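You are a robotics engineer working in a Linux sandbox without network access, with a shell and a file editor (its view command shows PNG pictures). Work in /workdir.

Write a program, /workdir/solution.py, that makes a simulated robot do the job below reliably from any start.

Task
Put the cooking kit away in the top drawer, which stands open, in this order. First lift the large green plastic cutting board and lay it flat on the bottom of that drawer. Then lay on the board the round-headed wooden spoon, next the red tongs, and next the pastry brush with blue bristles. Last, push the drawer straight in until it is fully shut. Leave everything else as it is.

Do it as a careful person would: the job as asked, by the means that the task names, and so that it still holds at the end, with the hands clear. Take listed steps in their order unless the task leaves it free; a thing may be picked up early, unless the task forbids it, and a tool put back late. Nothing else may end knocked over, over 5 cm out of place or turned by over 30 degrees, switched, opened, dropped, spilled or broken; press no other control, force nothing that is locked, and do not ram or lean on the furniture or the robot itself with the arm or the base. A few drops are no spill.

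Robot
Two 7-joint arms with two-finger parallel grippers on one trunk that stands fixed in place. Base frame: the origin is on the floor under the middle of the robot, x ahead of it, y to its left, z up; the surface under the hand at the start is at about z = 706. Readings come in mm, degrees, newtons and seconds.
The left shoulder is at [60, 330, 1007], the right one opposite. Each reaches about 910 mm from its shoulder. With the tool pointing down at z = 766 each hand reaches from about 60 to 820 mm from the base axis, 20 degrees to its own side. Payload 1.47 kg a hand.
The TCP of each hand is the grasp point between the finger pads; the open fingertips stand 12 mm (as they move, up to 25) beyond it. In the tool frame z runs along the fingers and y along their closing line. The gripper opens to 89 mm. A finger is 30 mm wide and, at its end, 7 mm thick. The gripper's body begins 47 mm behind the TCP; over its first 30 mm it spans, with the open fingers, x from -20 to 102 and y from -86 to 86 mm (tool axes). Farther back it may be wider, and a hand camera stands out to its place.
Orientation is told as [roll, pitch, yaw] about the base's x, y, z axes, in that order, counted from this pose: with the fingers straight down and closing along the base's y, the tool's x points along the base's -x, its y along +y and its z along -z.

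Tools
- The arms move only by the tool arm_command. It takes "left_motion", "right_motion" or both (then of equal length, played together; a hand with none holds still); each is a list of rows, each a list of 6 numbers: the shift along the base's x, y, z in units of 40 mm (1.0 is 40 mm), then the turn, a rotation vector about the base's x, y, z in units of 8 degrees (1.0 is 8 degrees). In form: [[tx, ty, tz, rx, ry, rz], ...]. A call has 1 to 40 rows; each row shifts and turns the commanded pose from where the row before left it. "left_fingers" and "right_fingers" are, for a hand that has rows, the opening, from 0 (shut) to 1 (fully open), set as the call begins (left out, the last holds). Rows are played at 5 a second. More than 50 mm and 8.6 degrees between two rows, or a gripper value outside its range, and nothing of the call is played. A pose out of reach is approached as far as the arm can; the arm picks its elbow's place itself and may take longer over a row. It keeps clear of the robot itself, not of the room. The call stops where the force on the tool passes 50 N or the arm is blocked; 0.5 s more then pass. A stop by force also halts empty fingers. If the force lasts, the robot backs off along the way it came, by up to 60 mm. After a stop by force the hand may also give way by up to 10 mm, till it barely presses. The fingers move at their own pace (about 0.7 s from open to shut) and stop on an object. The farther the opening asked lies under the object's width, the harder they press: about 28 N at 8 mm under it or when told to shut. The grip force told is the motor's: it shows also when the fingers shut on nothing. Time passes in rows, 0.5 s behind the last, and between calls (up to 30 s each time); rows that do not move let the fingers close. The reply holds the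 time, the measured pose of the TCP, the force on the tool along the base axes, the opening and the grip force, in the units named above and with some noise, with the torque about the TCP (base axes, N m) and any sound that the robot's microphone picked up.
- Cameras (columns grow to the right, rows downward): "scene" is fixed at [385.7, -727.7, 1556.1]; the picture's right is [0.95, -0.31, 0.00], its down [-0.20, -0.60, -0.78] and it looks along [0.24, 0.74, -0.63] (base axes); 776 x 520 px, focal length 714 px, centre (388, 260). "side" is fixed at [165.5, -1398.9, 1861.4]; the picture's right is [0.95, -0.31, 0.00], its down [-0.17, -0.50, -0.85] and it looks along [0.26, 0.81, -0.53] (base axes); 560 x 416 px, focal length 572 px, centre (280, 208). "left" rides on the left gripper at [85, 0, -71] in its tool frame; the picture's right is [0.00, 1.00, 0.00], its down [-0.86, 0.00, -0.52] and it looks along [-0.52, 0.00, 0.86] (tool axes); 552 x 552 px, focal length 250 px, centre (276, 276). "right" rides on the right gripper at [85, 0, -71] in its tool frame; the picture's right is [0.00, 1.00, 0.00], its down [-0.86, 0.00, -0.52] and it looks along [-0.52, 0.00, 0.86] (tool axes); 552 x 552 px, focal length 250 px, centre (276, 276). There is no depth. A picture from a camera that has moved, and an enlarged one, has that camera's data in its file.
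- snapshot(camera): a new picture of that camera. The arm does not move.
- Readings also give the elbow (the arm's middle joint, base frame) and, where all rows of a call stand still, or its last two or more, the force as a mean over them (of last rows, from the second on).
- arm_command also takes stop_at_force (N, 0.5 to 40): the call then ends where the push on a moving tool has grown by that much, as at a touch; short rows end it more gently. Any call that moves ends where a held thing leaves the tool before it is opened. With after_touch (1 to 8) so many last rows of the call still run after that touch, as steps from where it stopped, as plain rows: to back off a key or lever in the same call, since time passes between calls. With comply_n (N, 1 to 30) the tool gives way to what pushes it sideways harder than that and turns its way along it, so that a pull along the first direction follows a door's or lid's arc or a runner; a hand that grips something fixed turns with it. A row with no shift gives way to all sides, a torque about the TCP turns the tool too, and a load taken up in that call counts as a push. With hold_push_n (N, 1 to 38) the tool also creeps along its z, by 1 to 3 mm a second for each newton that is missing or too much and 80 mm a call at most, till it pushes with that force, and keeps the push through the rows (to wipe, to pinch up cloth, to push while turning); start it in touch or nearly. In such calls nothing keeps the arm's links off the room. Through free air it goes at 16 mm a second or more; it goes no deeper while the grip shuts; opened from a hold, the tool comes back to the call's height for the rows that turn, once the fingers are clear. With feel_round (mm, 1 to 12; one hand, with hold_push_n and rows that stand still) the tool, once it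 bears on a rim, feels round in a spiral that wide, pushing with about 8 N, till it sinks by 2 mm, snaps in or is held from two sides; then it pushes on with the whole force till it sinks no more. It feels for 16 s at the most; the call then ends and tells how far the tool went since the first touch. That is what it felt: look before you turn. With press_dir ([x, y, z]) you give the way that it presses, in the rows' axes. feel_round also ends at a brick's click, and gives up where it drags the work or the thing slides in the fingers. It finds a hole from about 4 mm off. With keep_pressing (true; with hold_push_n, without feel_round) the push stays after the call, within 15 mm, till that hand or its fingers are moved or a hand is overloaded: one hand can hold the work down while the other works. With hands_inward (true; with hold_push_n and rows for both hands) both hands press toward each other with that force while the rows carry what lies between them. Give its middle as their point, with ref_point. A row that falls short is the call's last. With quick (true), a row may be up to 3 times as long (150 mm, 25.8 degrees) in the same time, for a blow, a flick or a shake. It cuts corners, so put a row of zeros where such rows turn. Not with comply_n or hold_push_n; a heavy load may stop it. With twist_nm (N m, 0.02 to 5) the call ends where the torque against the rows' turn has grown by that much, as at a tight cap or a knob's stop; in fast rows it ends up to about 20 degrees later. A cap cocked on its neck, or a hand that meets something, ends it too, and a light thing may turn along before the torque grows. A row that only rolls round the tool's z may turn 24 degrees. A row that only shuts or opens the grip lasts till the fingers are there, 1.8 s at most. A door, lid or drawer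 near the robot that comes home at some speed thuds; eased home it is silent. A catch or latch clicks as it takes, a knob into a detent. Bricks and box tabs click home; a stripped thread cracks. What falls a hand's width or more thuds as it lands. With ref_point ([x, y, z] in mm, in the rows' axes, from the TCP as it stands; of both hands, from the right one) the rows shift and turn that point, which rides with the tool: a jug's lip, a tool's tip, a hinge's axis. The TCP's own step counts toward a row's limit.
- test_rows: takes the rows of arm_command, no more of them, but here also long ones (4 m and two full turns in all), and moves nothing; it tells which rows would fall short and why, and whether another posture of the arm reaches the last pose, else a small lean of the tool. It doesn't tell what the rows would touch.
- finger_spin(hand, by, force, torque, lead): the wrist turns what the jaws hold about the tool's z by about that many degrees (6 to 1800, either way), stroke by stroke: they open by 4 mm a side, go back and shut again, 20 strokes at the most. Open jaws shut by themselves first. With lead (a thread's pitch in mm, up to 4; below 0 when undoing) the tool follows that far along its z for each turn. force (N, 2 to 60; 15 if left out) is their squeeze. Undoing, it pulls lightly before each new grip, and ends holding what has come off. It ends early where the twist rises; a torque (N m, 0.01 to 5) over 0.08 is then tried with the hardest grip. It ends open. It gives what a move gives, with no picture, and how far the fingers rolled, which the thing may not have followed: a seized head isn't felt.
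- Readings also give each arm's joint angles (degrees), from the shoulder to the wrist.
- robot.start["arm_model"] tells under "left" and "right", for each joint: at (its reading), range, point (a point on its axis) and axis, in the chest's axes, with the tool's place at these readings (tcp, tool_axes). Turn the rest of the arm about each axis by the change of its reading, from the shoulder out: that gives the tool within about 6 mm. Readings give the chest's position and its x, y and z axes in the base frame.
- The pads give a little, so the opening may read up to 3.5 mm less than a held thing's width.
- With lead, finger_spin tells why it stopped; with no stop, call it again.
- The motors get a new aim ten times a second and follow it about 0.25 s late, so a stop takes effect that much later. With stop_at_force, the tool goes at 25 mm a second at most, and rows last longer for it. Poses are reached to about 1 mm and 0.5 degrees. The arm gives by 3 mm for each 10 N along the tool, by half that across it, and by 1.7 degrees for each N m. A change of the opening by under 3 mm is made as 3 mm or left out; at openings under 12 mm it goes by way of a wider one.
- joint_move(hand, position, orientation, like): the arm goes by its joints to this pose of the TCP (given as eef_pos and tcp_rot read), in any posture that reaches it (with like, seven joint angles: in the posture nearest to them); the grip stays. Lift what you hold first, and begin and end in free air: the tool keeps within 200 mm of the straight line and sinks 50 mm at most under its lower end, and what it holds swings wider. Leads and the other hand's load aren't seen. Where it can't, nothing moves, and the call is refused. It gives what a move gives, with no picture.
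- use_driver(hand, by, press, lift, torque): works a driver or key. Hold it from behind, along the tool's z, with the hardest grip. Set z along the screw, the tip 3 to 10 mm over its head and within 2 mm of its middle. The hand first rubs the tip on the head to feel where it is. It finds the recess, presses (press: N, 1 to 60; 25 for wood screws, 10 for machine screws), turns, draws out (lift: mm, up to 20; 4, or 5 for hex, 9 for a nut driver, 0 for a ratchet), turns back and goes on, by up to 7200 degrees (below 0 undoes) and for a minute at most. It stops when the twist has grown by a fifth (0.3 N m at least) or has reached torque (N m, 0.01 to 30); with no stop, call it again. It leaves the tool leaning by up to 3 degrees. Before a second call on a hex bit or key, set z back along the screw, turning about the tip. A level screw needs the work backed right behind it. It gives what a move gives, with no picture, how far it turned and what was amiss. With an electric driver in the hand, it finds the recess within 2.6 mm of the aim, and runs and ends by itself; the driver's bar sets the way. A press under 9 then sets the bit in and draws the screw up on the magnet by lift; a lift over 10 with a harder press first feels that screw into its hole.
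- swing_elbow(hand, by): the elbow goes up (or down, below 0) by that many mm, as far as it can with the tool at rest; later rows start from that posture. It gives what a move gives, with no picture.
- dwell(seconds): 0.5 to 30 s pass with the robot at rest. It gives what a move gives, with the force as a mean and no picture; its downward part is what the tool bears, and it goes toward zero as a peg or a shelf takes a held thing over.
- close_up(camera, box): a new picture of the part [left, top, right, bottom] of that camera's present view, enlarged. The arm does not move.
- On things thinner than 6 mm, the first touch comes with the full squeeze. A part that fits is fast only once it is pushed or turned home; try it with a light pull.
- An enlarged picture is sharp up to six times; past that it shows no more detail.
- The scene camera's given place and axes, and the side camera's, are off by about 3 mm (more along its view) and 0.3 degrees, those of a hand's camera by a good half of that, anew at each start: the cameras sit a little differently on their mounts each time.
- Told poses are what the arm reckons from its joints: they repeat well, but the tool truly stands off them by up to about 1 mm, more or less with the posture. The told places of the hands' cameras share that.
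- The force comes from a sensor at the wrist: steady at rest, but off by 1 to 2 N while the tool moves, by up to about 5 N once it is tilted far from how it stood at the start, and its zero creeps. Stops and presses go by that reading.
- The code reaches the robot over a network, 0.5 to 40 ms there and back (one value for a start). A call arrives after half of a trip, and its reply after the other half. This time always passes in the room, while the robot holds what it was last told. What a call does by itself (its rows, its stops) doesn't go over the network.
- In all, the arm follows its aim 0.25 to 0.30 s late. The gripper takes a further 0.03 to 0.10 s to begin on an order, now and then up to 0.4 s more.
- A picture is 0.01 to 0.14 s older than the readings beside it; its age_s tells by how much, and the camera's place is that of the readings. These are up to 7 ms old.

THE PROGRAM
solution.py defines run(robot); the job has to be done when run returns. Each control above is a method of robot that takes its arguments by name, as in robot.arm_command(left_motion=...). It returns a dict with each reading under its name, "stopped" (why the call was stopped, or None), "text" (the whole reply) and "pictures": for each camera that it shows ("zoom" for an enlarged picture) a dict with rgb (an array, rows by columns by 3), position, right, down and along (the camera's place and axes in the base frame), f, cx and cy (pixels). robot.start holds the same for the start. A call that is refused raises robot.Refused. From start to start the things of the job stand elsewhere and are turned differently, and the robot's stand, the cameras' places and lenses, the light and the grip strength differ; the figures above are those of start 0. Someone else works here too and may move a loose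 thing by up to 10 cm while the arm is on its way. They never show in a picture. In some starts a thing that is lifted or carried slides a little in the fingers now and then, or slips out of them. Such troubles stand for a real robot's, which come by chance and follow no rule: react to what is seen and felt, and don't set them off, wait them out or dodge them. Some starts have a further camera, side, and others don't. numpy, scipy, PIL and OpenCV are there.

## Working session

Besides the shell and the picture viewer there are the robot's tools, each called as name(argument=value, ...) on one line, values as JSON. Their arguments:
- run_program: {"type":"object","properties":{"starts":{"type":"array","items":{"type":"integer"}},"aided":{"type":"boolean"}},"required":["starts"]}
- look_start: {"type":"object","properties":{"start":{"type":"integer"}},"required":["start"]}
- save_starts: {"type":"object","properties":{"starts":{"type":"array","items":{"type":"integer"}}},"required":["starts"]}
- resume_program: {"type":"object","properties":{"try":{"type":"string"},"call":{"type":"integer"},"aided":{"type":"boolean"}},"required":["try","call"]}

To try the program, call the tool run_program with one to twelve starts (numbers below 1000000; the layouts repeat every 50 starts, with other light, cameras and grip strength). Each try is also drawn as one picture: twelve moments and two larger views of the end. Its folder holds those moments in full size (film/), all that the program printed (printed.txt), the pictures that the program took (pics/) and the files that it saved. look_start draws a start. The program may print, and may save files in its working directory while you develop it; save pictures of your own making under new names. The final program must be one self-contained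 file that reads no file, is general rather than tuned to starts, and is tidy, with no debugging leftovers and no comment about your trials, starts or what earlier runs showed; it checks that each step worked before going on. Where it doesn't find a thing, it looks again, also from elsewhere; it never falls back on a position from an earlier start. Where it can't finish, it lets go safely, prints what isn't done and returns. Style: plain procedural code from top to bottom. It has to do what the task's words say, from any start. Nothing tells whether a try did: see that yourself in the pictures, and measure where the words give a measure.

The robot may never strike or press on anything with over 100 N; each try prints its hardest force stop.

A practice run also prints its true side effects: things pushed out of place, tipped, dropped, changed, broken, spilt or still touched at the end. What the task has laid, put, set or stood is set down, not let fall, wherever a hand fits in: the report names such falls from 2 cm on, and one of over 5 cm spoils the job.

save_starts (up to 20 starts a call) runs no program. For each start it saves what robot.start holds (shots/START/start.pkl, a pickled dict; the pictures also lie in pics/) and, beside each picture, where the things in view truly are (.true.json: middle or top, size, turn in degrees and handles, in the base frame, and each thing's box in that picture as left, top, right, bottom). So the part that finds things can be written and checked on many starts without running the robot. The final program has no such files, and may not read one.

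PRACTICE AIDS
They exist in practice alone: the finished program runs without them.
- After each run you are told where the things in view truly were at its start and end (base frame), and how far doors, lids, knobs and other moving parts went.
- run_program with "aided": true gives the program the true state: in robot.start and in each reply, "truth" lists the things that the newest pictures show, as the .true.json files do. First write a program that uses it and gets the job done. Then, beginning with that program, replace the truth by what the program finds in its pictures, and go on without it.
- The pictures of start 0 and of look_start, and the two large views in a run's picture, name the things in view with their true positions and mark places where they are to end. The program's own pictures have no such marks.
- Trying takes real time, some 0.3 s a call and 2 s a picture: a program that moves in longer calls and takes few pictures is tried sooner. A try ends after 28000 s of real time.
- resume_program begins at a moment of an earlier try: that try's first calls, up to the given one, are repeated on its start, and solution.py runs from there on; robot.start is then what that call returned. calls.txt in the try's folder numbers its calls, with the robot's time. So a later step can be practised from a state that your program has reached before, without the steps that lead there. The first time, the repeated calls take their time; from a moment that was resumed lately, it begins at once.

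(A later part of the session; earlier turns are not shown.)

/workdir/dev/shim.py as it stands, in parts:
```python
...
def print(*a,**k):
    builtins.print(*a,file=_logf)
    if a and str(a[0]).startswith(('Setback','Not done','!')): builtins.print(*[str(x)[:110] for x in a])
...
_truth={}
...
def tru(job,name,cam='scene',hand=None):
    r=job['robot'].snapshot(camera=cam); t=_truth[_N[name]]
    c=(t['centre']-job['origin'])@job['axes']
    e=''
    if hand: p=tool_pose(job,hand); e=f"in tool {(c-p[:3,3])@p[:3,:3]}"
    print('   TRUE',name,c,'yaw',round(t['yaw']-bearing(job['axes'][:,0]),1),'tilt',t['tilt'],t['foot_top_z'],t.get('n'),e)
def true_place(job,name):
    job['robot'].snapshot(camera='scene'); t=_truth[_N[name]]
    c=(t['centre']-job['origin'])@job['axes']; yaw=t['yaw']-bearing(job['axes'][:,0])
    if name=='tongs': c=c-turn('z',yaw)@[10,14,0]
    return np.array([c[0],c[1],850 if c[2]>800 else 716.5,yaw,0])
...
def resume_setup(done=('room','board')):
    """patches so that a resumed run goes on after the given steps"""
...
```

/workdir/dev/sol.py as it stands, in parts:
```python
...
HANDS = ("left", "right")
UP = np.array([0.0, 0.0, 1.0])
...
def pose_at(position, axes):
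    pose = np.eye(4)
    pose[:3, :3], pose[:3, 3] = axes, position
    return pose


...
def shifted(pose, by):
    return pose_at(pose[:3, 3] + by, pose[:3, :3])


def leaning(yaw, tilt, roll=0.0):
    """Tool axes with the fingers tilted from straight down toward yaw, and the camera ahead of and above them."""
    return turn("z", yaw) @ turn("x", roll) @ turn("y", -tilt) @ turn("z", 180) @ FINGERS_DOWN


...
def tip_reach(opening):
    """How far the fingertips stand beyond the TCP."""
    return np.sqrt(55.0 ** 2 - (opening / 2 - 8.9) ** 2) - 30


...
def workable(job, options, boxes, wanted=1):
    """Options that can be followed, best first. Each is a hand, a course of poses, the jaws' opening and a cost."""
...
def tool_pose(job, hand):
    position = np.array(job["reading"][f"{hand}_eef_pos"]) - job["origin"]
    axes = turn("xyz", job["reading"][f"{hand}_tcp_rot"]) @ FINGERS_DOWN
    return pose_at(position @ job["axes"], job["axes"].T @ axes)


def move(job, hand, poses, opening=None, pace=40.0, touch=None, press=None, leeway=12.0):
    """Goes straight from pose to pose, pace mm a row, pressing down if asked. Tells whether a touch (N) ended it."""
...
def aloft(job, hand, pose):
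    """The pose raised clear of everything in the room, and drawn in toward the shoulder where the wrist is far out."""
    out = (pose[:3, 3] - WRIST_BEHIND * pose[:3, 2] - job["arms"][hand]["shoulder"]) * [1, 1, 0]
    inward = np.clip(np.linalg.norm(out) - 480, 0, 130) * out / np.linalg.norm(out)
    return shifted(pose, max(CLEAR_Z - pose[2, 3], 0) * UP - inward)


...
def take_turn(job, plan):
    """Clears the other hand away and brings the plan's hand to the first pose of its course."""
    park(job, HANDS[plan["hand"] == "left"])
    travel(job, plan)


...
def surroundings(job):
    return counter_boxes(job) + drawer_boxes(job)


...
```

View /workdir/runs/044_start16/film.png

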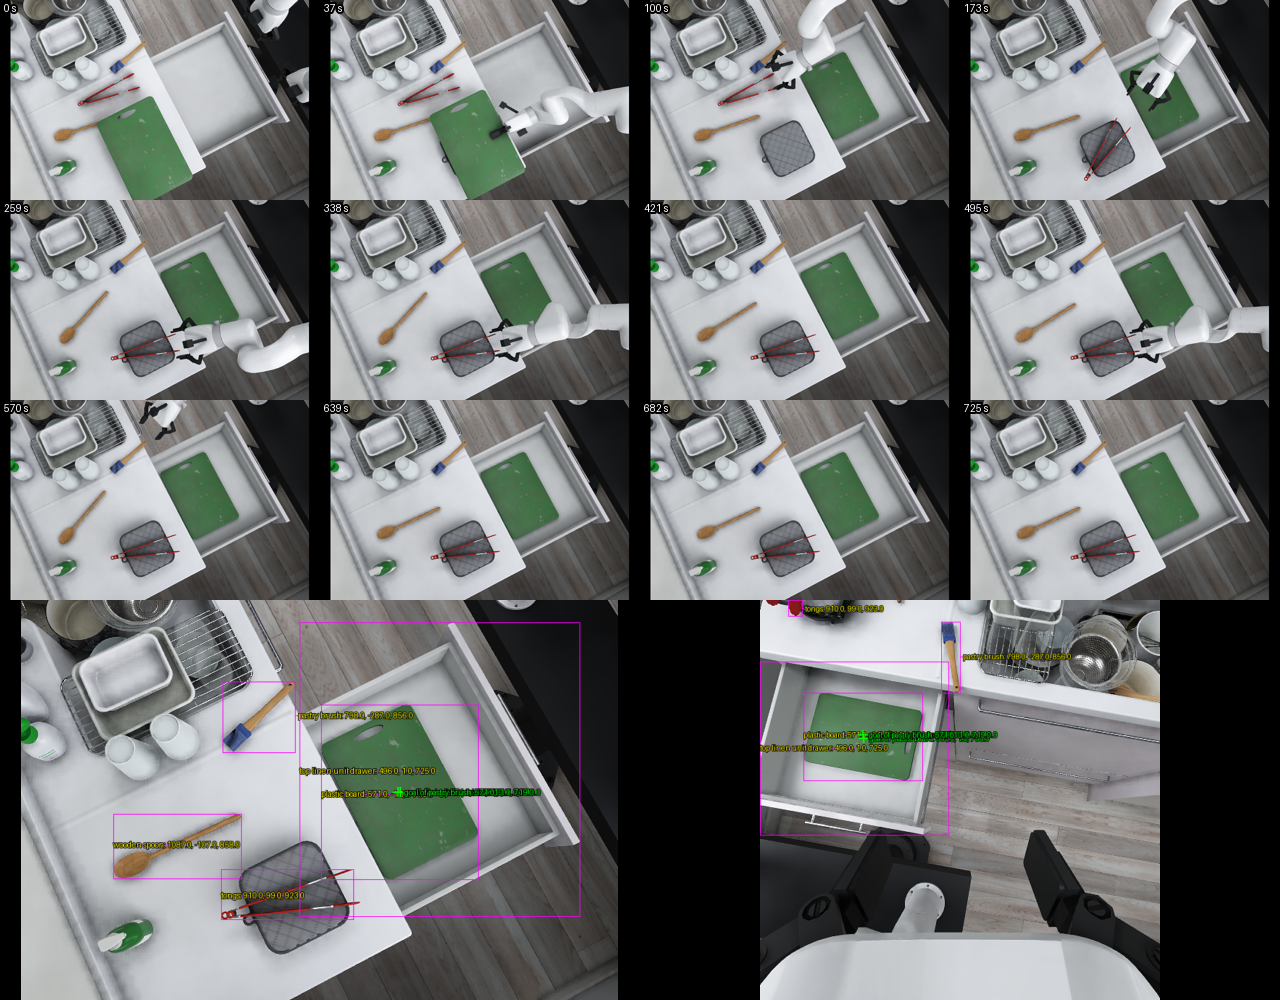

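```bash
cd /workdir; sed -n 54,74p runs/044_start16/log.txt | grep -v see | cut -c1-75,110-200; echo; sed -n 93,113p runs/044_start16/log.txt | grep -v see | cut -c1-75,110-200; echo;  sed -n 131,138p runs/044_start16/log.txt | cut -c1-200; echo ==35; grep -n "fell short" -B7 runs/044_start35/log.txt | cut -c1-170; grep -E "see tongs|plan drag" runs/044_start35/log.txt | cut -c1-130 | sed -n 5,30p
```

```text
   plan rake spoon 22.1 ('right', 'tongs', -47, 60, '[-96.2 -96.2]', -73)
  [43] 116s arm r [ 143.3 -175.9  912.6] t60 y-4 F [0.8 0.5 0.3] w 82.8 0.1  95]   
  [44] 118s arm r [ 144.1 -179.1  880.6] t60 y-4 F [0.8 0.4 0.4] w 82.8 0.0  99]   
  [45] 120s arm r [ 142.6 -177.5  870.1] t60 y-4 F [0.1 1.  1.1] w 83.2 0.4 101]  stopped in row 9 (right hand): the force on the tool changed by as much as was asked
  [46] 121s arm r [ 143.6 -178.3  876.3] t60 y-4 F [0.5 0.7 0.3] w 82.8 0.1 100]   
  [50] 125s arm r [ 143.6 -177.9  876.4] t60 y-4 F [0.3 1.7 1.4] w 8.4 27.5 100]   
  [51] 127s arm r [ 143.9 -177.7  925.7] t60 y-4 F [ 0.6  0.6 -1.1] w 8.4 225   92]   
  [52] 136s arm r [  91.4 -170.  1081. ] t70 y4 F [ 1.3  1.3 -1.6] w 8.4 283  -24]   
  [53] 137s arm r [ 158.6 -152.2 1028.6] t70 y4 F [ 0.3  1.1 -1.3] w 8.4 275  -31]   
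  [54] 142s arm r [ 158.2 -150.1  960.8] t70 y4 F [ 0.1  0.6 -0.3] w 8.4 288  -16]   
  [55] 149s arm r [  63.9 -245.   961.1] t70 y4 F [ 0.8  1.1 -2. ] w 8.4 270   13]   
  [56] 151s arm r [  61.7 -248.5 1028.4] t70 y4 F [ 1.   0.8 -1.6] w 8.4 271    6]   
  [57] 159s arm r [116.   62.4 988.6] t60 y27 F [ 0.5  0.6 -1.7] w 8.4 28.0 
  [58] 161s arm r [114.6  63.2 952.8] t60 y27 F [ 0.4  0.5 -1.5] w 8.4 27.8 
  [59] 163s arm r [115.   63.1 935.5] t60 y27 F [ 0.5  0.7 -0.3] w 8.4 28.0stopped in row 8 (right hand): the force on the tool changed by as much as was asked; the c
  [60] 165s arm r [114.5  63.5 935.1] t60 y27 F [ 0.4  0.8 -1.4] w 82.8 0.0 
  [61] 167s arm r [115.   62.9 973.3] t60 y27 F [ 0.4  1.1 -1.7] w 82.8 0.0 
  [62] 168s arm r [ 115.2   62.9 1014.5] t60 y27 F [ 0.4  0.7 -1.4] w 82.8 ]   
  [63] 169s arm r [ 115.2   62.9 1014.6] t60 y27 F [ 0.6  0.9 -1.6] w 88.8 ]   

   plan rake spoon 6.2 ('left', 'tongs', -13, 60, '[-96.2 -96.2]', -75)
  [74] 206s arm l [ 93.8  52.  972.9] t60 y29 F [-0.6 -0.6  0.3] w 88.4 0.1 
  [75] 208s arm l [ 93.8  51.6 942.6] t60 y29 F [-0.6 -0.7  0.4] w 88.4 0.0 
  [76] 210s arm l [ 93.5  52.6 924.4] t60 y29 F [-0.6 -0.4  0.3] w 88.4 0.0 
  [77] 212s arm l [ 92.9  52.  936.5] t60 y29 F [-0.6 -0.5  0.2] w 88.4 0.1 
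  [81] 216s arm l [ 93.1  52.5 937.1] t60 y29 F [0.5 0.6 2.7] w 6.8 21.0 q 
  [82] 218s arm l [ 93.7  51.8 987.8] t60 y29 F [-0.6 -0.6 -1.1] w 6.8 20.8 
  [83] 227s arm l [ 107.8  -11.7 1065.1] t70 y-33 F [ 0.  -0.4 -1. ] w 6.8 
  [84] 228s arm l [ 142.5  -24.8 1044.9] t70 y-33 F [-0.1 -0.3 -0.8] w 6.8 
  [85] 232s arm l [142.5 -24.1 990.4] t71 y-33 F [ 0.6 -0.9 -0.6] w 6.8 20.d in row 16 (left hand): the force on the tool changed by as much as was asked; the command
  [86] 238s arm l [  47.8 -119.5  990.8] t70 y-33 F [0.8 0.2 0.5] w 7.2 21.  
  [87] 240s arm l [  45.5 -120.6 1043.5] t70 y-34 F [ 0.4 -0.4 -1. ] w 6.8 0]   
  [88] 248s arm l [ 77.4 142.8 987.8] t60 y-14 F [ 0.1 -0.6 -0.9] w 6.8 21.  
  [89] 250s arm l [ 79.3 143.8 954.4] t60 y-14 F [-0.1 -0.8 -0.8] w 6.8 21.  
  [90] 252s arm l [ 79.6 142.7 938.3] t61 y-14 F [ 0.5 -0.5  0.3] w 6.8 20. stopped in row 8 (left hand): the force on the tool changed by as much as was asked; the c
  [91] 254s arm l [ 78.9 142.4 939. ] t60 y-14 F [ 0.  -0.5  0.5] w 87.6 0.  
  [92] 255s arm l [ 78.8 143.7 974.2] t60 y-14 F [-0.1 -0.6  0. ] w 87.6 0.  
  [93] 257s arm l [  78.   143.8 1012.3] t60 y-14 F [ 0.1 -0.5  0.4] w 87.63]   
  [94] 259s arm l [  78.   143.4 1013. ] t60 y-14 F [ 0.  -0.7  0.2] w 87.62]   

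   plan carry spoon 0.7 ('right', 'spoon', -140, 61, '[100.  -90.  850.   21.8]', 164)
  [105] 280s arm r [ 229.  -185.6  916.4] t61 y13 F [ 0.5  0.8 -0.9] w 27.6 0.1 q [  8  74   6  40   6   5 -32]   
  [106] 283s arm r [ 231.2 -187.6  885.2] t61 y13 F [ 0.4  0.7 -0.7] w 27.6 0.1 q [  7  80   7  35   6   5 -32]   
  [107] 285s arm r [ 230.9 -186.1  879.4] t61 y13 F [0.5 0.6 0.3] w 27.6 0.1 q [  8  81   5  33   6   5 -31]  stopped in row 6 (right hand): the force on the tool changed by as much as was asked; the 
  [108] 287s arm r [ 229.9 -187.9  879.7] t61 y13 F [ 0.3  0.7 -0.9] w 27.6 0.1 q [  7  80   7  36   6   4 -32]   
      see spoon [ 375.1 -135.2  850.    21.8    0. ] 0.98 err [-5.8  3.3] -0.3 true [ 381.8 -136.   858. ] tilt 0 z [850.0, 866.0] @111
  [112] 290s arm r [ 229.8 -187.9  880.1] t61 y13 F [ 0.3  0.7 -0.9] w 0.0 22.3 q [  7  80   7  36   6   4 -32]   
Setback: the fingers missed the spoon.
==35
83-      see spoon [-74.2  -4.8 716.5 -90.4   0. ] 0.98 err [5.1 0.1] -0.4 true [-74.3   0.3 724. ] tilt 0 z [716.0, 732.0] @68
84-      see tongs [265.2 -25.5 850.  173.    0. ] 0.86 err [-0.2  2.6] -0.0 true [253.7 -35.5 865. ] tilt 0 z [850.0, 880.0] @68
85-      see brush [  76.6 -252.4  850.   -16.     0. ] 0.92 err [ 3.7 -5.9] 0.9 true [  74.8 -245.6  856. ] tilt 2 z [849.0, 864.0] @68
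86-   plan drag tongs 1.9 ('right', 'tongs', 126, 40, '[-99.6 -57.5]', -47)
87-  [69] 138s arm r [133.7 -44.2 926. ] t40 y47 F [0.2 0.2 0.2] w 0.0 20.7 q [ 15  44  -2  73  41  35 -62]   
88-  [70] 140s arm r [133.9 -44.9 908.6] t40 y47 F [-0.3  0.1  1. ] w 0.0 21.6 q [ 14  46  -1  74  42  33 -63]  stopped in row 9 (right hand): the force on the tool chang
89-  [71] 145s arm r [  35.8 -101.5  878.5] t41 y47 F [2.6 2.4 5.6] w 0.0 20.5 q [  4  28   9 106  57  21 -86]   
90:Setback: the right hand fell short of its aim.
--
102-      see spoon [-73.6  -4.8 716.5 -90.2   0. ] 0.98 err [5.  0.7] -0.2 true [-74.3   0.3 724. ] tilt 0 z [716.0, 732.0] @79
103-      see tongs [264.  -25.3 850.  173.    0. ] 0.89 err [1.  2.6] -0.0 true [253.7 -35.5 865. ] tilt 0 z [850.0, 880.0] @79
104-      see brush [  76.7 -252.4  850.   -16.     0. ] 0.92 err [ 3.7 -5.9] 0.9 true [  74.8 -245.6  856. ] tilt 2 z [849.0, 864.0] @79
105-   plan drag tongs 1.4 ('right', 'tongs', 96, 40, '[-99.6 -57.5]', -47)
106-  [80] 163s arm r [161.5 -45.8 925.5] t40 y47 F [-0.   0.1  0.1] w 0.0 22.4 q [ 14  51  -2  62  39  38 -58]   
107-  [81] 166s arm r [162.8 -46.3 908.5] t40 y47 F [0.1 0.1 0.8] w 0.0 23.1 q [ 14  52  -1  62  39  37 -60]  stopped in row 9 (right hand): the force on the tool changed
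108-  [82] 170s arm r [  64.2 -102.9  878.5] t40 y46 F [2.3 1.5 4.9] w 0.0 22.8 q [  5  33   8  99  52  23 -80]   
109:Setback: the right hand fell short of its aim.
      see tongs [262.6 -25.4 850.  172.9   0. ] 0.44 err [2.3 2.9] -0.1 true [253.7 -35.5 865. ] tilt 0 z [850.0, 880.0] @42
      see tongs [262.3 -30.9 850.  172.7   0. ] 0.38 err [2.  8.4] -0.4 true [253.7 -35.5 865. ] tilt 0 z [850.0, 880.0] @61
      see tongs [261.5 -29.2 850.  171.4   0. ] 0.5 err [3.  6.8] -1.6 true [253.7 -35.5 865. ] tilt 0 z [850.0, 880.0] @64
   plan drag tongs 6.2 ('right', 'tongs', 126, 40, '[-99.6 -57.5]', -48)
      see tongs [265.2 -25.5 850.  173.    0. ] 0.86 err [-0.2  2.6] -0.0 true [253.7 -35.5 865. ] tilt 0 z [850.0, 880.0] @68
   plan drag tongs 1.9 ('right', 'tongs', 126, 40, '[-99.6 -57.5]', -47)
      see tongs [261.6 -29.3 850.  171.3   0. ] 0.5 err [2.9 6.9] -1.7 true [253.7 -35.5 865. ] tilt 0 z [850.0, 880.0] @75
   plan drag tongs 5.0 ('right', 'tongs', 96, 40, '[-99.6 -57.5]', -48)
      see tongs [264.  -25.3 850.  173.    0. ] 0.89 err [1.  2.6] -0.0 true [253.7 -35.5 865. ] tilt 0 z [850.0, 880.0] @79
   plan drag tongs 1.4 ('right', 'tongs', 96, 40, '[-99.6 -57.5]', -47)
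      see tongs [261.7 -29.3 850.  171.3   0. ] 0.5 err [2.8 6.9] -1.7 true [253.7 -35.5 865. ] tilt 0 z [850.0, 880.0] @86
   plan drag tongs 2.0 ('right', 'tongs', 30, 68, '[-99.6 -57.5]', -43)
      see tongs [266.4 -26.  850.  172.9   0. ] 0.59 err [-1.5  3.1] -0.1 true [253.7 -35.5 865. ] tilt 0 z [850.0, 880.0] @90
   plan drag tongs 0.7 ('right', 'tongs', 30, 68, '[-99.6 -57.5]', -40)
      see tongs [263.8 -26.2 850.  172.8   0. ] 0.51 err [1.1 3.5] -0.3 true [253.7 -35.5 865. ] tilt 0 z [850.0, 880.0] @97
      see tongs [261.6 -29.3 850.  171.3   0. ] 0.5 err [2.9 6.9] -1.7 true [253.7 -35.5 865. ] tilt 0 z [850.0, 880.0] @100
   plan drag tongs 1.3 ('right', 'tongs', 30, 68, '[-99.6 -57.5]', -32)
      see tongs [268.8 -25.5 850.  173.    0. ] 0.58 err [-3.8  2.2] -0.0 true [253.7 -35.5 865. ] tilt 0 z [850.0, 880.0] @104
   plan drag tongs 2.8 ('right', 'tongs', 30, 68, '[-99.6 -57.5]', -16)
      see tongs [205.2 -67.4 850.  170.9   0. ] 0.65 err [-2.7  1.7] -0.1 true [190.7 -77.6 865. ] tilt 0 z [850.0, 880.0] @111
      see tongs [201.  -71.4 850.  170.7   0. ] 0.54 err [0.8 6.3] -0.4 true [190.7 -77.6 865. ] tilt 0 z [850.0, 880.0] @114
      see tongs [202.6 -66.9 850.  171.    0. ] 0.72 err [-0.1  1.6] -0.1 true [190.7 -77.6 865. ] tilt 0 z [850.0, 880.0] @118
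      see tongs [207.9 -67.7 850.  170.7   0. ] 0.56 err [-5.4  1.6] -0.4 true [190.7 -77.6 865. ] tilt 0 z [850.0, 880.0] @125
      see tongs [-151.1    1.   716.5   90.4    0. ] 0.82 err [-1.2  0.7] 0.3 true [-164.4   12.2  731. ] tilt 0 z [716.0, 746.0] 
      see tongs [-148.8   -6.9  716.5   90.5    0. ] 0.81 err [-9.1 -1.5] 0.4 true [-164.4   12.2  731. ] tilt 0 z [716.0, 746.0] 
      see tongs [-149.7   -2.3  716.5   90.1    0. ] 0.76 err [-4.5 -0.6] 0.0 true [-164.4   12.2  731. ] tilt 0 z [716.0, 746.0] 
```

```bash
cd /workdir; grep -n "met something" -B8 runs/044_start29/log.txt runs/044_start32/log.txt | cut -d- -f3- | cut -c1-190; grep -n "alone" -B9 runs/044_start20/log.txt | cut -c1-190; grep -n "left the tool" -B3 -A3 runs/044_start11/log.txt | cut -c1-200 | head -30
```

```text
      see board [-123.9    5.5  705.5   89.7    0. ] 0.51 err [-1.5  9.1] -0.3 true [-133.    4.  711.] tilt 0 z [705.0, 716.0] @42
      see spoon [ 183.7 -103.1  850.     1.5    0. ] 0.75 err [ 0.7 -0.2] 0.5 true [ 183.  -102.9  858. ] tilt 0 z [850.0, 866.0] @42
      see tongs [ 152.5 -189.9  850.    -0.2    0. ] 0.78 err [6.5 1. ] -0.2 true [ 156.  -176.9  865. ] tilt 0 z [850.0, 880.0] @42
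      see brush [ 122.2 -250.9  850.    -0.6    0. ] 0.78 err [1.2 0.1] -0.6 true [ 121.  -250.9  857. ] tilt 4 z [849.0, 864.0] @42
   plan carry spoon 1.2 ('right', 'spoon', 25, 40, '[-71.9   5.2 716.5 -90.3]', 34)
  [43] 94s arm r [ 203.  -101.8  913.6] t40 y1 F [ 0.  -0.1  0.4] w 27.7 0.1 q [ -3  62  34  54 -56  37  39]   
  [44] 96s arm r [ 204.8 -102.6  888.7] t40 y1 F [-0.3 -0.5  3.7] w 27.7 0.0 q [ -3  63  32  54 -57  34  41]   
  [45] 98s arm r [ 204.8 -103.   888.2] t40 y1 F [ 0.4 -0.2  0.5] w 27.7 0.4 q [ -4  64  34  54 -60  35  42]  stopped in row 5 (right hand): the force on the tool changed by as much as was a
runs/044_start29/log.txt:56:Setback: the fingers met something above the spoon.

      see board [-130.8   -3.3  705.5   90.2    0. ] 0.45 err [4.4 5.3] 0.4 true [-136.1    1.1  711. ] tilt 0 z [705.0, 716.0] @42
      see spoon [ 190.3  -62.8  850.  -174.7    0. ] 1.0 err [0.5 1.7] 0.5 true [190.7 -61.  858. ] tilt 0 z [850.0, 866.0] @42
      see tongs [  91.6 -165.9  850.    -5.3    0. ] 0.74 err [ 3.6 -1.9] -0.1 true [  99.4 -150.7  862. ] tilt 2 z [843.0, 882.0] @42
      see brush [ 124.6 -252.5  850.     0.9    0. ] 0.83 err [ 4.6 -2.7] 1.1 true [ 120.  -249.8  857. ] tilt 4 z [849.0, 864.0] @42
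   plan carry spoon 1.1 ('right', 'spoon', 40, 30, '[-78.8  -3.1 716.5  90.2]', 20)
  [43] 90s arm r [150.5 -65.4 913.8] t30 y5 F [0.6 0.4 0. ] w 28.4 0.0 q [ 12  50   7  64 -17  38  21]   
  [44] 92s arm r [151.5 -67.4 886.1] t30 y5 F [0.2 0.6 0.9] w 28.4 0.1 q [ 12  52   7  65 -18  35  22]   
  [45] 94s arm r [151.5 -66.6 885.2] t30 y5 F [ 0.1 -0.   1.2] w 28.4 0.0 q [ 12  52   7  65 -18  35  22]  stopped in row 4 (right hand): the force on the tool changed by as much as was aske
runs/044_start32/log.txt:56:Setback: the fingers met something above the spoon.
15-  [12] 24s arm r [ 11.7 111.7 920.4] t86 y-0 F [ 0.1 -0.1 -1.3] w 29.6 0.1 q [ 30  56 -10  72 -93  67  39]   
16-  [13] 27s arm r [ 66.6 111.1 914.5] t86 y-0 F [-0.1 -0.1 -1.9] w 29.6 0.0 q [ 25  61 -11  63 -94  62  36]   
17-  [14] 29s arm r [ 67.4 109.9 917.1] t90 y-0 F [ 2.3  0.6 -1.4] w 11.3 28.0 q [ 26  62 -12  63 -96  64  38]   
18-  [15] 30s arm r [ 67.  110.  917.1] t90 y-0 F [ 1.6  0.3 -1.2] w 11.3 28.0 q [ 26  62 -12  63 -96  64  38]   
19-  [16] 32s arm r [ 11.8 111.1 916. ] t89 y-0 F [ 2.3 -0.3 -1.3] w 11.3 27.8 q [ 32  57 -12  72 -95  68  41]   
20-  [17] 33s arm r [  8.9 112.5 915.6] t85 y-0 F [-0.1  0.1 -1.3] w 30.0 0.0 q [ 30  56 -10  72 -92  66  39]   
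21-  [18] 36s arm r [ 61.4 111.  913.6] t86 y0 F [-1.6  0.1 -1. ] w 30.0 0.0 q [ 26  61 -12  64 -93  62  37]   
22-  [19] 37s arm r [ 61.9 110.5 915.4] t88 y0 F [-1.7  0.6 -1.3] w 12.9 27.6 q [ 26  61 -13  64 -95  63  39]   
23-  [20] 38s arm r [ 62.4 110.3 915.6] t88 y0 F [-1.6  0.5 -1.3] w 12.9 27.6 q [ 26  61 -13  65 -95  63  39]   
24:Setback: the fingers didn't close on the board alone.
23-  [20] 39s arm r [ 55.9 108.7 915.6] t90 y1 F [1.3 0.4 0.2] w 11.2 27.8 q [ 32  68 -12  54 -90  69  33]   
24-      see board [137.7 114.5 912.  -90.2   0. ] 0.97 err [-6.1 -6.5] -0.2 true [144.2 108.4 916. ] tilt 1 z [907.0, 925.0] @23
25-  [24] 42s arm r [ 55.5 108.9 953.6] t88 y0 F [ 0.1  0.5 -9.8] w 11.2 28.1 q [ 31  63 -11  56 -88  68  30]   
26:  [25] 47s arm r [-242.8   -0.   963.6] t56 y1 F [0.1 0.1 0.1] w 0.0 22.6 q [ 44  21   5 103 -60  76  32]  stopped in row 25 (right hand): the held thing left the tool; the commanded pose is now th
27:Setback: stopped in row 25 (right hand): the held thing left the tool; the commanded pose is now the measured one.
28-  [26] 48s arm r [-242.8   -0.2  963.5] t56 y1 F [0.1 0.1 0.1] w 0.0 22.8 q [ 44  21   5 103 -60  76  32]   
29-  [27] 50s arm r [-242.8   -0.2  963.5] t56 y1 F [0.  0.  0.1] w 30.0 0.1 q [ 44  21   5 103 -60  76  32]   
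30-  [28] 51s arm r [-242.8   -0.6 1024.1] t56 y1 F [ 0.4 -0.   0. ] w 30.0 0.2 q [ 44  17   6 100 -58  80  25]   
--
60-  [49] 85s arm r [265.4 -67.  880.1] t40 y-8 F [0.1 0.5 0.3] w 11.5 28.1 q [ -8  67  16  41 -55  56  73]   
61-  [50] 86s arm r [266.1 -66.6 893.9] t40 y-8 F [ 0.4  0.2 -0.5] w 11.5 28.1 q [ -8  66  16  39 -54  57  71]   
62-  [51] 90s arm r [-181.4  -68.4  896.2] t40 y-7 F [ 0.2  0.1 -0.2] w 11.2 27.6 q [ 11  16  26 116 -56  63 122]   
63:  [52] 94s arm r [-153.9   -8.1  813.8] t40 y62 F [ 0.6 -0.1 -0.1] w 0.0 22.7 q [  -6   28   22  116 -120    6  110]  stopped in row 16 (right hand): the held thing left the tool; the commanded pos
64:Setback: stopped in row 16 (right hand): the held thing left the tool; the commanded pose is now the measured one.
65-  [53] 95s arm r [-154.3   -7.7  814.2] t40 y63 F [0.1 0.1 0. ] w 0.0 22.5 q [  -6   28   22  116 -120    6  110]   
66-  [54] 96s arm r [-154.3   -7.7  814.2] t40 y63 F [ 0.2  0.1 -0.1] w 28.0 0.0 q [  -6   28   22  116 -120    6  110]   
67-  [55] 98s arm r [-153.5   -8.   874.9] t40 y63 F [0.  0.1 0.5] w 28.0 0.1 q [ -2  19  15 122 -88   0  81]   
```

```bash
cd /workdir; for s in 29 32; do grep -E "see spoon|Setb|plan" runs/044_start$s/log.txt | cut -c1-150 | head -14; grep -n "met something" -A22 runs/044_start$s/log.txt | grep "arm r" | cut -c1-130 | tail -4; echo; done; ls runs/044_start29/pics | head -40
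```

```text
      see spoon [189.  -99.9 850.    1.4   0. ] 0.99 err [6.  2.9] 0.4 true [ 183.  -102.9  858. ] tilt 0 z [850.0, 866.0] @7
      see spoon [ 186.7 -102.7  850.     1.6    0. ] 0.88 err [3.7 0.2] 0.6 true [ 183.  -102.9  858. ] tilt 0 z [850.0, 866.0] @10
      see spoon [ 185.4 -102.5  850.     0.9    0. ] 0.99 err [2.5 0.4] -0.1 true [ 183.  -102.9  858. ] tilt 0 z [850.0, 866.0] @36
      see spoon [ 188.9 -100.3  850.     1.2    0. ] 1.0 err [6.  2.6] 0.2 true [ 183.  -102.9  858. ] tilt 0 z [850.0, 866.0] @38
   plan carry spoon 5.7 ('right', 'spoon', 25, 40, '[-73.8   7.1 716.5 -90.1]', 31)
      see spoon [ 183.7 -103.1  850.     1.5    0. ] 0.75 err [ 0.7 -0.2] 0.5 true [ 183.  -102.9  858. ] tilt 0 z [850.0, 866.0] @42
   plan carry spoon 1.2 ('right', 'spoon', 25, 40, '[-71.9   5.2 716.5 -90.3]', 34)
Setback: the fingers met something above the spoon.
      see spoon [ 236.  -110.7  850.    -0.1    0. ] 0.98 err [4.  3.2] -0.1 true [ 232.  -113.9  858. ] tilt 0 z [850.0, 866.0] @49
   plan carry spoon 6.7 ('right', 'spoon', -5, 40, '[-74.1   6.7 716.5 -90.2]', 47)
      see spoon [ 231.4 -113.8  850.     0.4    0. ] 0.84 err [-0.6  0.1] 0.4 true [ 232.  -113.9  858. ] tilt 0 z [850.0, 866.0] @53
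   plan carry spoon 0.9 ('right', 'spoon', -5, 40, '[-72.    5.4 716.5 -90.3]', 47)
      see spoon [ 232.1 -113.6  850.     0.4    0. ] 0.66 err [0.1 0.3] 0.4 true [ 232.  -113.9  858. ] tilt 0 z [850.0, 866.0] @60
      see spoon [-72.1   3.9 716.5 -90.1   0. ] 0.86 err [ 1.2 -0.1] -0.1 true [-72.   5. 724.] tilt 0 z [716.0, 732.0] @72
74-  [57] 118s arm r [ 221.4 -113.5  878.5] t40 y0 F [-0.1  0.1  0. ] w 28.4 0.0 q [  9  65   7  47 -26  30  28]   
76-  [61] 122s arm r [ 221.  -113.6  878.2] t40 y0 F [0.4 0.1 0. ] w 11.6 24.9 q [  9  65   7  48 -26  30  28]   
77-  [62] 123s arm r [ 222.3 -114.   895. ] t40 y0 F [ 0.5  0.  -0.3] w 11.6 25.1 q [  9  64   8  46 -25  32  27]   
78-  [63] 127s arm r [-182.4 -114.6  894.9] t40 y1 F [ 0.5 -0.1 -0.7] w 11.6 24.4 q [ 51  -9 -32 148 -88  16  99]   

      see spoon [ 193.   -66.8  850.  -176.1    0. ] 0.86 err [-1.8  6. ] -0.9 true [190.7 -61.  858. ] tilt 0 z [850.0, 866.0] @7
      see spoon [  13.7 -251.   850.  -178.4    0. ] 0.42 err [192.2 174.5] -3.2 true [190.7 -61.  858. ] tilt 0 z [850.0, 866.0] @10
      see spoon [ 195.5  -62.6  850.  -174.4    0. ] 0.96 err [-4.7  2. ] 0.8 true [190.7 -61.  858. ] tilt 0 z [850.0, 866.0] @36
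      see spoon [ 193.8  -63.5  850.  -174.6    0. ] 0.97 err [-2.9  2.7] 0.6 true [190.7 -61.  858. ] tilt 0 z [850.0, 866.0] @38
   plan carry spoon 5.9 ('right', 'spoon', 40, 30, '[-79.9  -0.6 716.5  90. ]', 19)
      see spoon [ 190.3  -62.8  850.  -174.7    0. ] 1.0 err [0.5 1.7] 0.5 true [190.7 -61.  858. ] tilt 0 z [850.0, 866.0] @42
   plan carry spoon 1.1 ('right', 'spoon', 40, 30, '[-78.8  -3.1 716.5  90.2]', 20)
Setback: the fingers met something above the spoon.
      see spoon [ 250.4  -84.7  850.  -173.7    0. ] 0.98 err [-2.5  2.7] 0.5 true [247.6 -82.2 858. ] tilt 0 z [850.0, 866.0] @49
   plan carry spoon 6.2 ('right', 'spoon', 70, 30, '[-80.1  -0.6 716.5  90. ]', 31)
      see spoon [ 248.3  -84.2  850.  -173.9    0. ] 0.99 err [-0.4  2. ] 0.3 true [247.6 -82.2 858. ] tilt 0 z [850.0, 866.0] @53
   plan carry spoon 0.7 ('right', 'spoon', 70, 30, '[-78.8  -3.2 716.5  90.2]', 31)
      see spoon [ 250.8  -84.8  850.  -173.9    0. ] 0.96 err [-2.9  2.9] 0.3 true [247.6 -82.2 858. ] tilt 0 z [850.0, 866.0] @60
Setback: stopped in row 16 (right hand): the held thing left the tool; the commanded pose is now the measured one.
74-  [57] 117s arm r [179.5 -91.8 879.8] t30 y6 F [ 0.3  0.3 -0.6] w 56.8 0.1 q [ 20  59 -11  54   8  38   6]   
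76-  [61] 120s arm r [179.9 -92.1 883.8] t30 y6 F [ 0.8 -0.   3.2] w 10.8 26.8 q [ 20  58 -12  54   7  38   6]   
77-  [62] 121s arm r [179.7 -91.2 890.8] t30 y6 F [ 0.1  0.5 -0.7] w 10.8 26.7 q [ 20  58 -12  53   7  40   6]   
78-  [63] 125s arm r [-242.5  -91.8  897.1] t30 y6 F [ 0.2  0.3 -0.7] w 10.8 26.8 q [ 55 -20 -29 155 -57  22  69]   

000_left.json
000_left.png
000_right.json
000_right.png
000_scene.json
000_scene.png
000_side.json
000_side.png
004_left.json
004_left.png
005_right.json
005_right.png
006_scene.json
006_scene.png
007_scene.json
007_scene.png
008_side.json
008_side.png
011_left.json
011_left.png
012_scene.json
012_scene.png
026_left.json
026_left.png
027_scene.json
027_scene.png
028_side.json
028_side.png
044_right.json
044_right.png
045_scene.json
045_scene.png
046_scene.json
046_scene.png
047_side.json
047_side.png
051_right.json
051_right.png
052_scene.json
052_scene.png
```

```bash
cd /workdir; cat > dev/drags.py <<'E'
import glob,re,sys,numpy as np
kind=sys.argv[1]
for f in sorted(glob.glob('/workdir/runs/*/log.txt')):
    L=open(f).read().split('\n')
    for i,l in enumerate(L):
        m=re.match(r'\s+plan '+kind+r' (\w+) [\d.]+ (\(.*)',l)
        if m and i+1<len(L) and ' arm ' in L[i+1]:
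            name=m.group(1)
            def tr(rng):
                for j in rng:
                    k=re.search(r'see '+name+r' .* true \[(.*?)\]',L[j])
                    if k: return np.array(k.group(1).split(),float)
            a=tr(range(i,0,-1)); b=tr(range(i+12 if kind=='rake' else i,len(L)))
            if a is None or b is None: continue
            F=re.search(r'F \[(.*?)\]',L[i+3] if i+3<len(L) else '')
            print(f.split('/')[3],name,m.group(2)[:62],'at',a[:2],'moved',np.round(b-a)[:2],F and F.group(1))
E
python3 dev/drags.py drag | sed -E 's/ +/ /g' | cut -c1-170
```

```text
027_start38 spoon ('right', 'spoon', 138, 55, '[-60.6 -35. ]', -4) at [355.7 -21.9] moved [-55. -35.] 2.2 0.9 4.2
029_start18 spoon ('right', 'spoon', -138, 55, '[-111.1 -29.8]', -17) at [330. -24.] moved [-110. -33.] 1.5 0.5 4.4
029_start18 spoon ('right', 'spoon', -138, 20, '[-81.3 -81.3]', -22) at [220. -57.] moved [-75. -75.] 1.5 2.1 4.5
031_start16 spoon ('right', 'spoon', -138, 55, '[-111.1 29.8]', -19) at [ 305. -138.] moved [-111. 29.] 2.3 0.5 5.2
031_start16 spoon ('right', 'spoon', -138, 20, '[-111.1 29.8]', -24) at [ 194. -109.] moved [-36. 50.] -0.4 0.1 0.3
033_start18 spoon ('right', 'spoon', -138, 55, '[-81.3 -81.3]', 17) at [345. -16.] moved [-81. -81.] 1.2 0.2 5.1
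033_start18 spoon ('right', 'spoon', -138, 40, '[-115. 0.]', -34) at [264. -97.] moved [-113. -2.] 1.9 0.2 5.7
033_start18 spoon ('right', 'spoon', -138, 20, '[-72.4 -19.4]', -36) at [151. -99.] moved [-69. -20.] 0.2 0.2 4.8
037_start22 spoon ('right', 'spoon', 138, 55, '[-111.1 -29.8]', -26) at [ 329. -133.] moved [-114. -30.] 2.3 -0.2 5.1
041_start1 spoon ('left', 'spoon', -138, 20, '[-34.6 -20. ]', -14) at [ 93.1 115. ] moved [-32. -20.] 1.2 1.1 5.1
044_start22 spoon ('right', 'spoon', 138, 55, '[-111.1 -29.8]', -24) at [ 335.7 -124.9] moved [-112. -30.] 1.8 0.4 4.3
044_start22 spoon ('right', 'spoon', 138, 20, '[-99.6 57.5]', -32) at [ 223.5 -155.3] moved [-97. 61.] 1.2 -1. 4.5
044_start22 spoon ('right', 'spoon', 138, 20, '[-72.4 -19.4]', -25) at [126.9 -94.8] moved [-76. -25.] 0.3 -0.4 0.6
044_start22 tongs ('left', 'tongs', -59, 40, '[-111.1 -29.8]', -30) at [213.1 128.8] moved [-4. -2.] 0.4 -0.1 0.7
044_start22 tongs ('left', 'tongs', -88, 40, '[-111.1 -29.8]', -30) at [209. 126.8] moved [-45. -39.] 0.2 -0.1 0.6
044_start22 tongs ('right', 'tongs', -88, 20, '[-81.3 -81.3]', -34) at [163.8 88. ] moved [-1. 0.] 0.1 0.2 -0.3
044_start22 tongs ('right', 'tongs', -126, 20, '[-81.3 -81.3]', -34) at [162.8 88.1] moved [0. 1.] -0.3 -0.6 -0.3
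044_start35 tongs ('right', 'tongs', 126, 40, '[-99.6 -57.5]', -47) at [253.7 -35.5] moved [0. 0.] 2.6 2.4 5.6
044_start35 tongs ('right', 'tongs', 96, 40, '[-99.6 -57.5]', -47) at [253.7 -35.5] moved [0. 0.] 2.3 1.5 4.9
044_start35 tongs ('right', 'tongs', 30, 68, '[-99.6 -57.5]', -40) at [253.7 -35.5] moved [0. 0.] 2.2 1.3 5.5
044_start35 tongs ('right', 'tongs', 30, 68, '[-99.6 -57.5]', -16) at [253.7 -35.5] moved [-63. -42.] 2.8 1.4 4.7
044_start38 spoon ('right', 'spoon', 113, 55, '[-53. -53.]', -1) at [354.7 -19.3] moved [-52. -54.] 2. 1.3 5. 
044_start38 tongs ('right', 'tongs', 96, 20, '[-38.6 -10.4]', -9) at [ 83.4 -190.7] moved [-1. 1.] -0.1 -0.3 1.1
```

```bash
cd /workdir; python3 dev/drags.py rake | sed -E 's/ +/ /g' | cut -c1-150 | tail -32; cat dev/x6.py; cat dev/t_fetch.py
```

```text
028_start18 spoon ('right', 'tongs', 125, 60, '[-154.5 41.4]', -74) at [410. -27.] moved [-110. 41.] 0.3 -0.1 1. 
028_start18 spoon ('right', 'tongs', 125, 60, '[-160. 0.]', -101) at [300. 14.] moved [-46. 13.] 0.3 -0.2 1.5
029_start18 spoon ('right', 'tongs', -270, 60, '[-111.1 -29.8]', -53) at [410. -27.] moved [-41. -5.] 0.2 -0.5 1.5
029_start18 spoon ('right', 'tongs', -266, 60, '[-115. 0.]', -77) at [369. -32.] moved [-39. 8.] None
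030_start22 spoon ('right', 'tongs', 53, 50, '[-99.6 -57.5]', -53) at [394. -90.] moved [-14. -10.] 0.6 -0.4 1.1
030_start22 spoon ('left', 'tongs', 36, 50, '[-99.6 -57.5]', -69) at [ 380. -100.] moved [0. 0.] -0.1 -0.6 0.6
030_start22 spoon ('left', 'tongs', 19, 50, '[-99.6 -57.5]', -53) at [ 380. -100.] moved [0. 0.] -0.2 -0.2 0.6
031_start16 spoon ('right', 'tongs', 1, 60, '[-81.3 -81.3]', -79) at [383. -92.] moved [-78. -46.] 1.1 0.5 1. 
033_start18 spoon ('right', 'tongs', -274, 60, '[-115. 0.]', -12) at [410. -27.] moved [-51. 4.] -0.2 -0.6 1.2
033_start18 spoon ('right', 'tongs', -109, 60, '[-115. 0.]', -47) at [359. -23.] moved [-14. 7.] 0.2 0.1 0.2
034_start16 spoon ('right', 'tongs', -74, 60, '[-81.3 -81.3]', -39) at [383. -92.] moved [0. 0.] 1.3 0.6 1.6
034_start16 spoon ('right', 'brush', 212, 60, '[-81.3 -81.3]', -58) at [383. -92.] moved [2. 2.] 0.7 0.8 -0.9
034_start16 spoon ('right', 'brush', 257, 60, '[-81.3 -81.3]', -61) at [385. -90.] moved [-27. -31.] 0.5 0.6 -0.8
037_start22 spoon ('right', 'tongs', 54, 50, '[-117.8 -68. ]', -78) at [394. -90.] moved [-65. -43.] 0.1 -0.2 0.8
038_start16 spoon ('right', 'tongs', -48, 60, '[-96.2 -96.2]', -72) at [383. -92.] moved [-95. -90.] 0.9 1. 1.2
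044_start16 spoon ('right', 'tongs', -47, 60, '[-96.2 -96.2]', -73) at [390.7 -90. ] moved [0. 0.] 0.1 1. 1.1
044_start16 spoon ('left', 'tongs', -13, 60, '[-96.2 -96.2]', -75) at [390.7 -90. ] moved [ -9. -46.] -0.6 -0.4 0.3
044_start16 spoon ('left', 'tongs', -138, 60, '[-117.8 68. ]', -53) at [ 387.8 -133. ] moved [-10. 20.] 0.1 -0.4 0.3
044_start16 spoon ('left', 'tongs', -191, 60, '[-48. -83.1]', -41) at [ 384.7 -111. ] moved [ 3. -27.] 0. -0.6 0.5
044_start16 spoon ('right', 'brush', 260, 60, '[-117.8 68. ]', -51) at [ 387.8 -138. ] moved [-13. 32.] 0.4 0.9 -0.8
044_start18 spoon ('right', 'tongs', -274, 60, '[-136. 0.]', -61) at [411.8 -24.8] moved [-57. -1.] 0.4 0.2 0.8
044_start18 spoon ('left', 'tongs', 13, 60, '[-136. 0.]', -71) at [354.8 -26.1] moved [-38. -9.] -0.2 -0.9 0.3
044_start22 spoon ('right', 'tongs', 31, 50, '[-117.8 -68. ]', -82) at [396.9 -86.2] moved [-61. -39.] 0.4 -0. 0.9
STEPS={k:STEPS[k] for k in ("room","board","spoon","tongs")}
ATTEMPTS=7
resume_setup()
from fake import *
for a in sys.argv[1:]:
    i,n,*pl=a.split(':'); job=fake(int(i)); job['places']['board']=np.array([-130,0,705.5,90.,0])
    for m in UTENSILS[:UTENSILS.index(n)]: job['places'][m]=slots(job,m)[0][0]
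    if pl: job['places'][n]=lying(850,*map(float,pl))
    print(a)
    for k in range(6):
        pl=job['places'][n]
        t=time.time();p,f,_=choose(job,n)
        if not p: print('    NONE')
        if not p: break
        C=p['course'];m=p['takes']
        out=f"   {f.__name__} {p['hand']} {m} x{(p['spot']-job['places'][m][:3])@heading(job['places'][m][3]):.0f} t{np.degrees(np.arccos(-C[2][2,2])):.0f} c{p['total']:.0f} {time.time()-t:.0f}s"
        if f is plan_carry: new=p['goal']
        elif f is plan_drag: pull=(C[3]-C[2])[:3,3]; new=trail(pl,p['spot'],pull,180)[-1]; out+=f' pull {pull}'
        else:
            pull=(C[9]-C[8])[:3,3]; tip=carried(C[8],p['tip'][None])[0]; sp=p['spot']; b=np.linalg.norm((sp-tip)[:2]); out+=f' behind {b:.0f} goal {p["goal"][:4]}'; new=trail(pl,sp,pull*(1-(b-12)/np.linalg.norm(pull)),120)[-1]
            d=C[8][:3,:3]@p['tip']; out+=f" tip {tip} pull {pull} pitch {np.degrees(np.arcsin(-d[2]/np.linalg.norm(d))):.0f} tilt {np.degrees(np.arccos(-C[8][2,2])):.0f} xz {C[8][2,0]:.2f}"
        if f is plan_rake: job['places'][m]=p['goal']
        print(out,'->',new[:4],flush=True); job['places'][n]=new
        if new[2]<800: break
```

```bash
cd /workdir; sed -n 34,40p runs/044_start22/calls.txt | cut -c1-120; cat > dev/x11.py <<'E'

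STEPS={k:STEPS[k] for k in ("room",)}
def hook(job):
    tru(job,'board')
    for press,pull in ((10,40),(20,40),(30,40)):
        b=true_place(job,'board')
        spot=np.array([b[0]-90,b[1],716.5]); opts=[]
        for hand,yaw,tilt in itertools.product(HANDS,(0,30,-30),(15,30)):
            down=pose_at(spot - leaning(yaw, tilt) @ [-15, 0, tip_reach(0)], leaning(yaw, tilt)); hover=shifted(down,75*UP)
            opts.append({"hand":hand,"course":[aloft(job,hand,hover),hover,down,shifted(down,[-pull,0,0])],"opening":0,"cost":abs(yaw)/6+tilt/10})
        p=workable(job,opts,surroundings(job))[0]; hand=p['hand']; _,hover,down,drawn=p['course']
        if press==10: take_turn(job,p)
        move(job, hand, [hover, shifted(down, 20 * UP)], opening=0, pace=12)
        move(job, hand, [shifted(down, -20 * UP)], pace=3, touch=4)
        move(job, hand, [tool_pose(job,hand)], press=press, leeway=25)
        move(job, hand, [shifted(tool_pose(job, hand), (drawn - down)[:3, 3])], pace=4, press=press, leeway=25)
        print('! press',press,job['reading'][hand+'_force'])
        move(job,hand,[hover],pace=15)
        print('! board',true_place(job,'board'), _truth['top linen unit drawer inside']['top'])
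resume_setup(done=('room',))
E
./mk dev/x11.py
```

```text
34 70.2 s arm_command
35 70.2 s snapshot
36 70.3 s snapshot
37 73.1 s snapshot
38 73.3 s snapshot
39 88.9 s joint_move
40 91.2 s arm_command
1566 solution.py
```

resume_program(try="044_start22", call=36, aided=true)

```text
start 22: the program crashed; ended at 180 s after 70 calls; force stops 0; side effects: left unit drawer4 is still touched; picture: runs/045_start22/film.png
truly, at the start (base frame, mm): plastic board middle [870.0, 10.0, 917.0], turned -90.0 degrees; top linen unit drawer inside top [513.0, -99.0, 706.0], turned -90.0 degrees; wooden spoon middle [1064.0, -189.0, 858.0], turned 110.0 degrees; tongs middle [694.0, -174.0, 865.0], turned 93.0 degrees; pastry brush middle [790.0, -350.0, 857.0], turned 0.0 degrees; top linen unit drawer middle [445.0, -99.0, 725.0], slid to 450.0 (shut 0.0, open 495.0)
truly, at the end (base frame, mm): plastic board middle [414.0, -133.0, 711.0], turned -88.0 degrees; top linen unit drawer inside top [486.0, -99.0, 706.0], turned -90.0 degrees; wooden spoon middle [1064.0, -189.0, 858.0], turned 110.0 degrees; tongs middle [694.0, -174.0, 865.0], turned 93.0 degrees; pastry brush middle [790.0, -350.0, 857.0], turned 0.0 degrees; top linen unit drawer middle [418.0, -99.0, 725.0], slid to 477.4 (shut 0.0, open 495.0)
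truly, parts that move: top linen unit drawer slides from 0 (shut) to 495 (open) mm: 450 at the start, 449.7 to 477.5 on the way, 477.4 at the end; second linen unit drawer slides from 0 (shut) to 495 (open) mm: 0 at the start, 0 to 0 on the way, 0 at the end
! press 10 [4.3, -0.5, 9.8]
! board [-70.  -11.  716.5 -90.    0. ] [513.0, -99.0, 706.0]
! press 20 [5.7, 1.2, 21.1]
Setback: the left hand fell short of its aim.
! press 10 [2.9, 0.2, 9.2]
! board [-112.   -17.   716.5  -89.     0. ] [494.0, -99.0, 706.0]
! press 20 [5.0, 0.1, 19.6]
Setback: the left hand fell short of its aim.
! press 10 [4.3, 0.1, 9.9]
! board [-167.   -25.   716.5  -89.     0. ] [486.0, -99.0, 706.0]
! press 20 [6.3, 0.1, 18.8]
Setback: the left hand fell short of its aim.
! press 10 [4.7, 0.3, 9.0]
! board [-229.   -34.   716.5  -88.     0. ] [486.0, -99.0, 706.0]
Traceback (most recent call last):
  File "solution.py", line 1501, in run
    _run(_Log(robot))
    ~~~~^^^^^^^^^^^^^
  File "solution.py", line 1545, in _run
    run0(robot)
    ~~~~^^^^^^^
  File "solution.py", line 1440, in run
    if do_step(job, left[0]):
       ~~~~~~~^^^^^^^^^^^^^^
  File "solution.py", line 1428, in do_step
    return {"room": find_drawer, "board": stow_board, "check": check_drawer, "drawer": shut_drawer}[step](job)
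           ~~~~~~~~~~~~~~~~~~~~~~~~~~~~~~~~~~~~~~~~~~~~~~~~~~~~~~~~~~~~~~~~~~~~~~~~~~~~~~~~~~~~~~~~~~~~~~^^^^^
  File "solution.py", line 1539, in find_drawer
    if 'hook' in g: g['hook'](job)
                    ~~~~~~~~~^^^^^
  File "solution.py", line 1557, in hook
    p=workable(job,opts,surroundings(job))[0]; hand=p['hand']; _,hover,down,drawn=p['course']
      ~~~~~~~~~~~~~~~~~~~~~~~~~~~~~~~~~~~~^^^
IndexError: list index out of range
```

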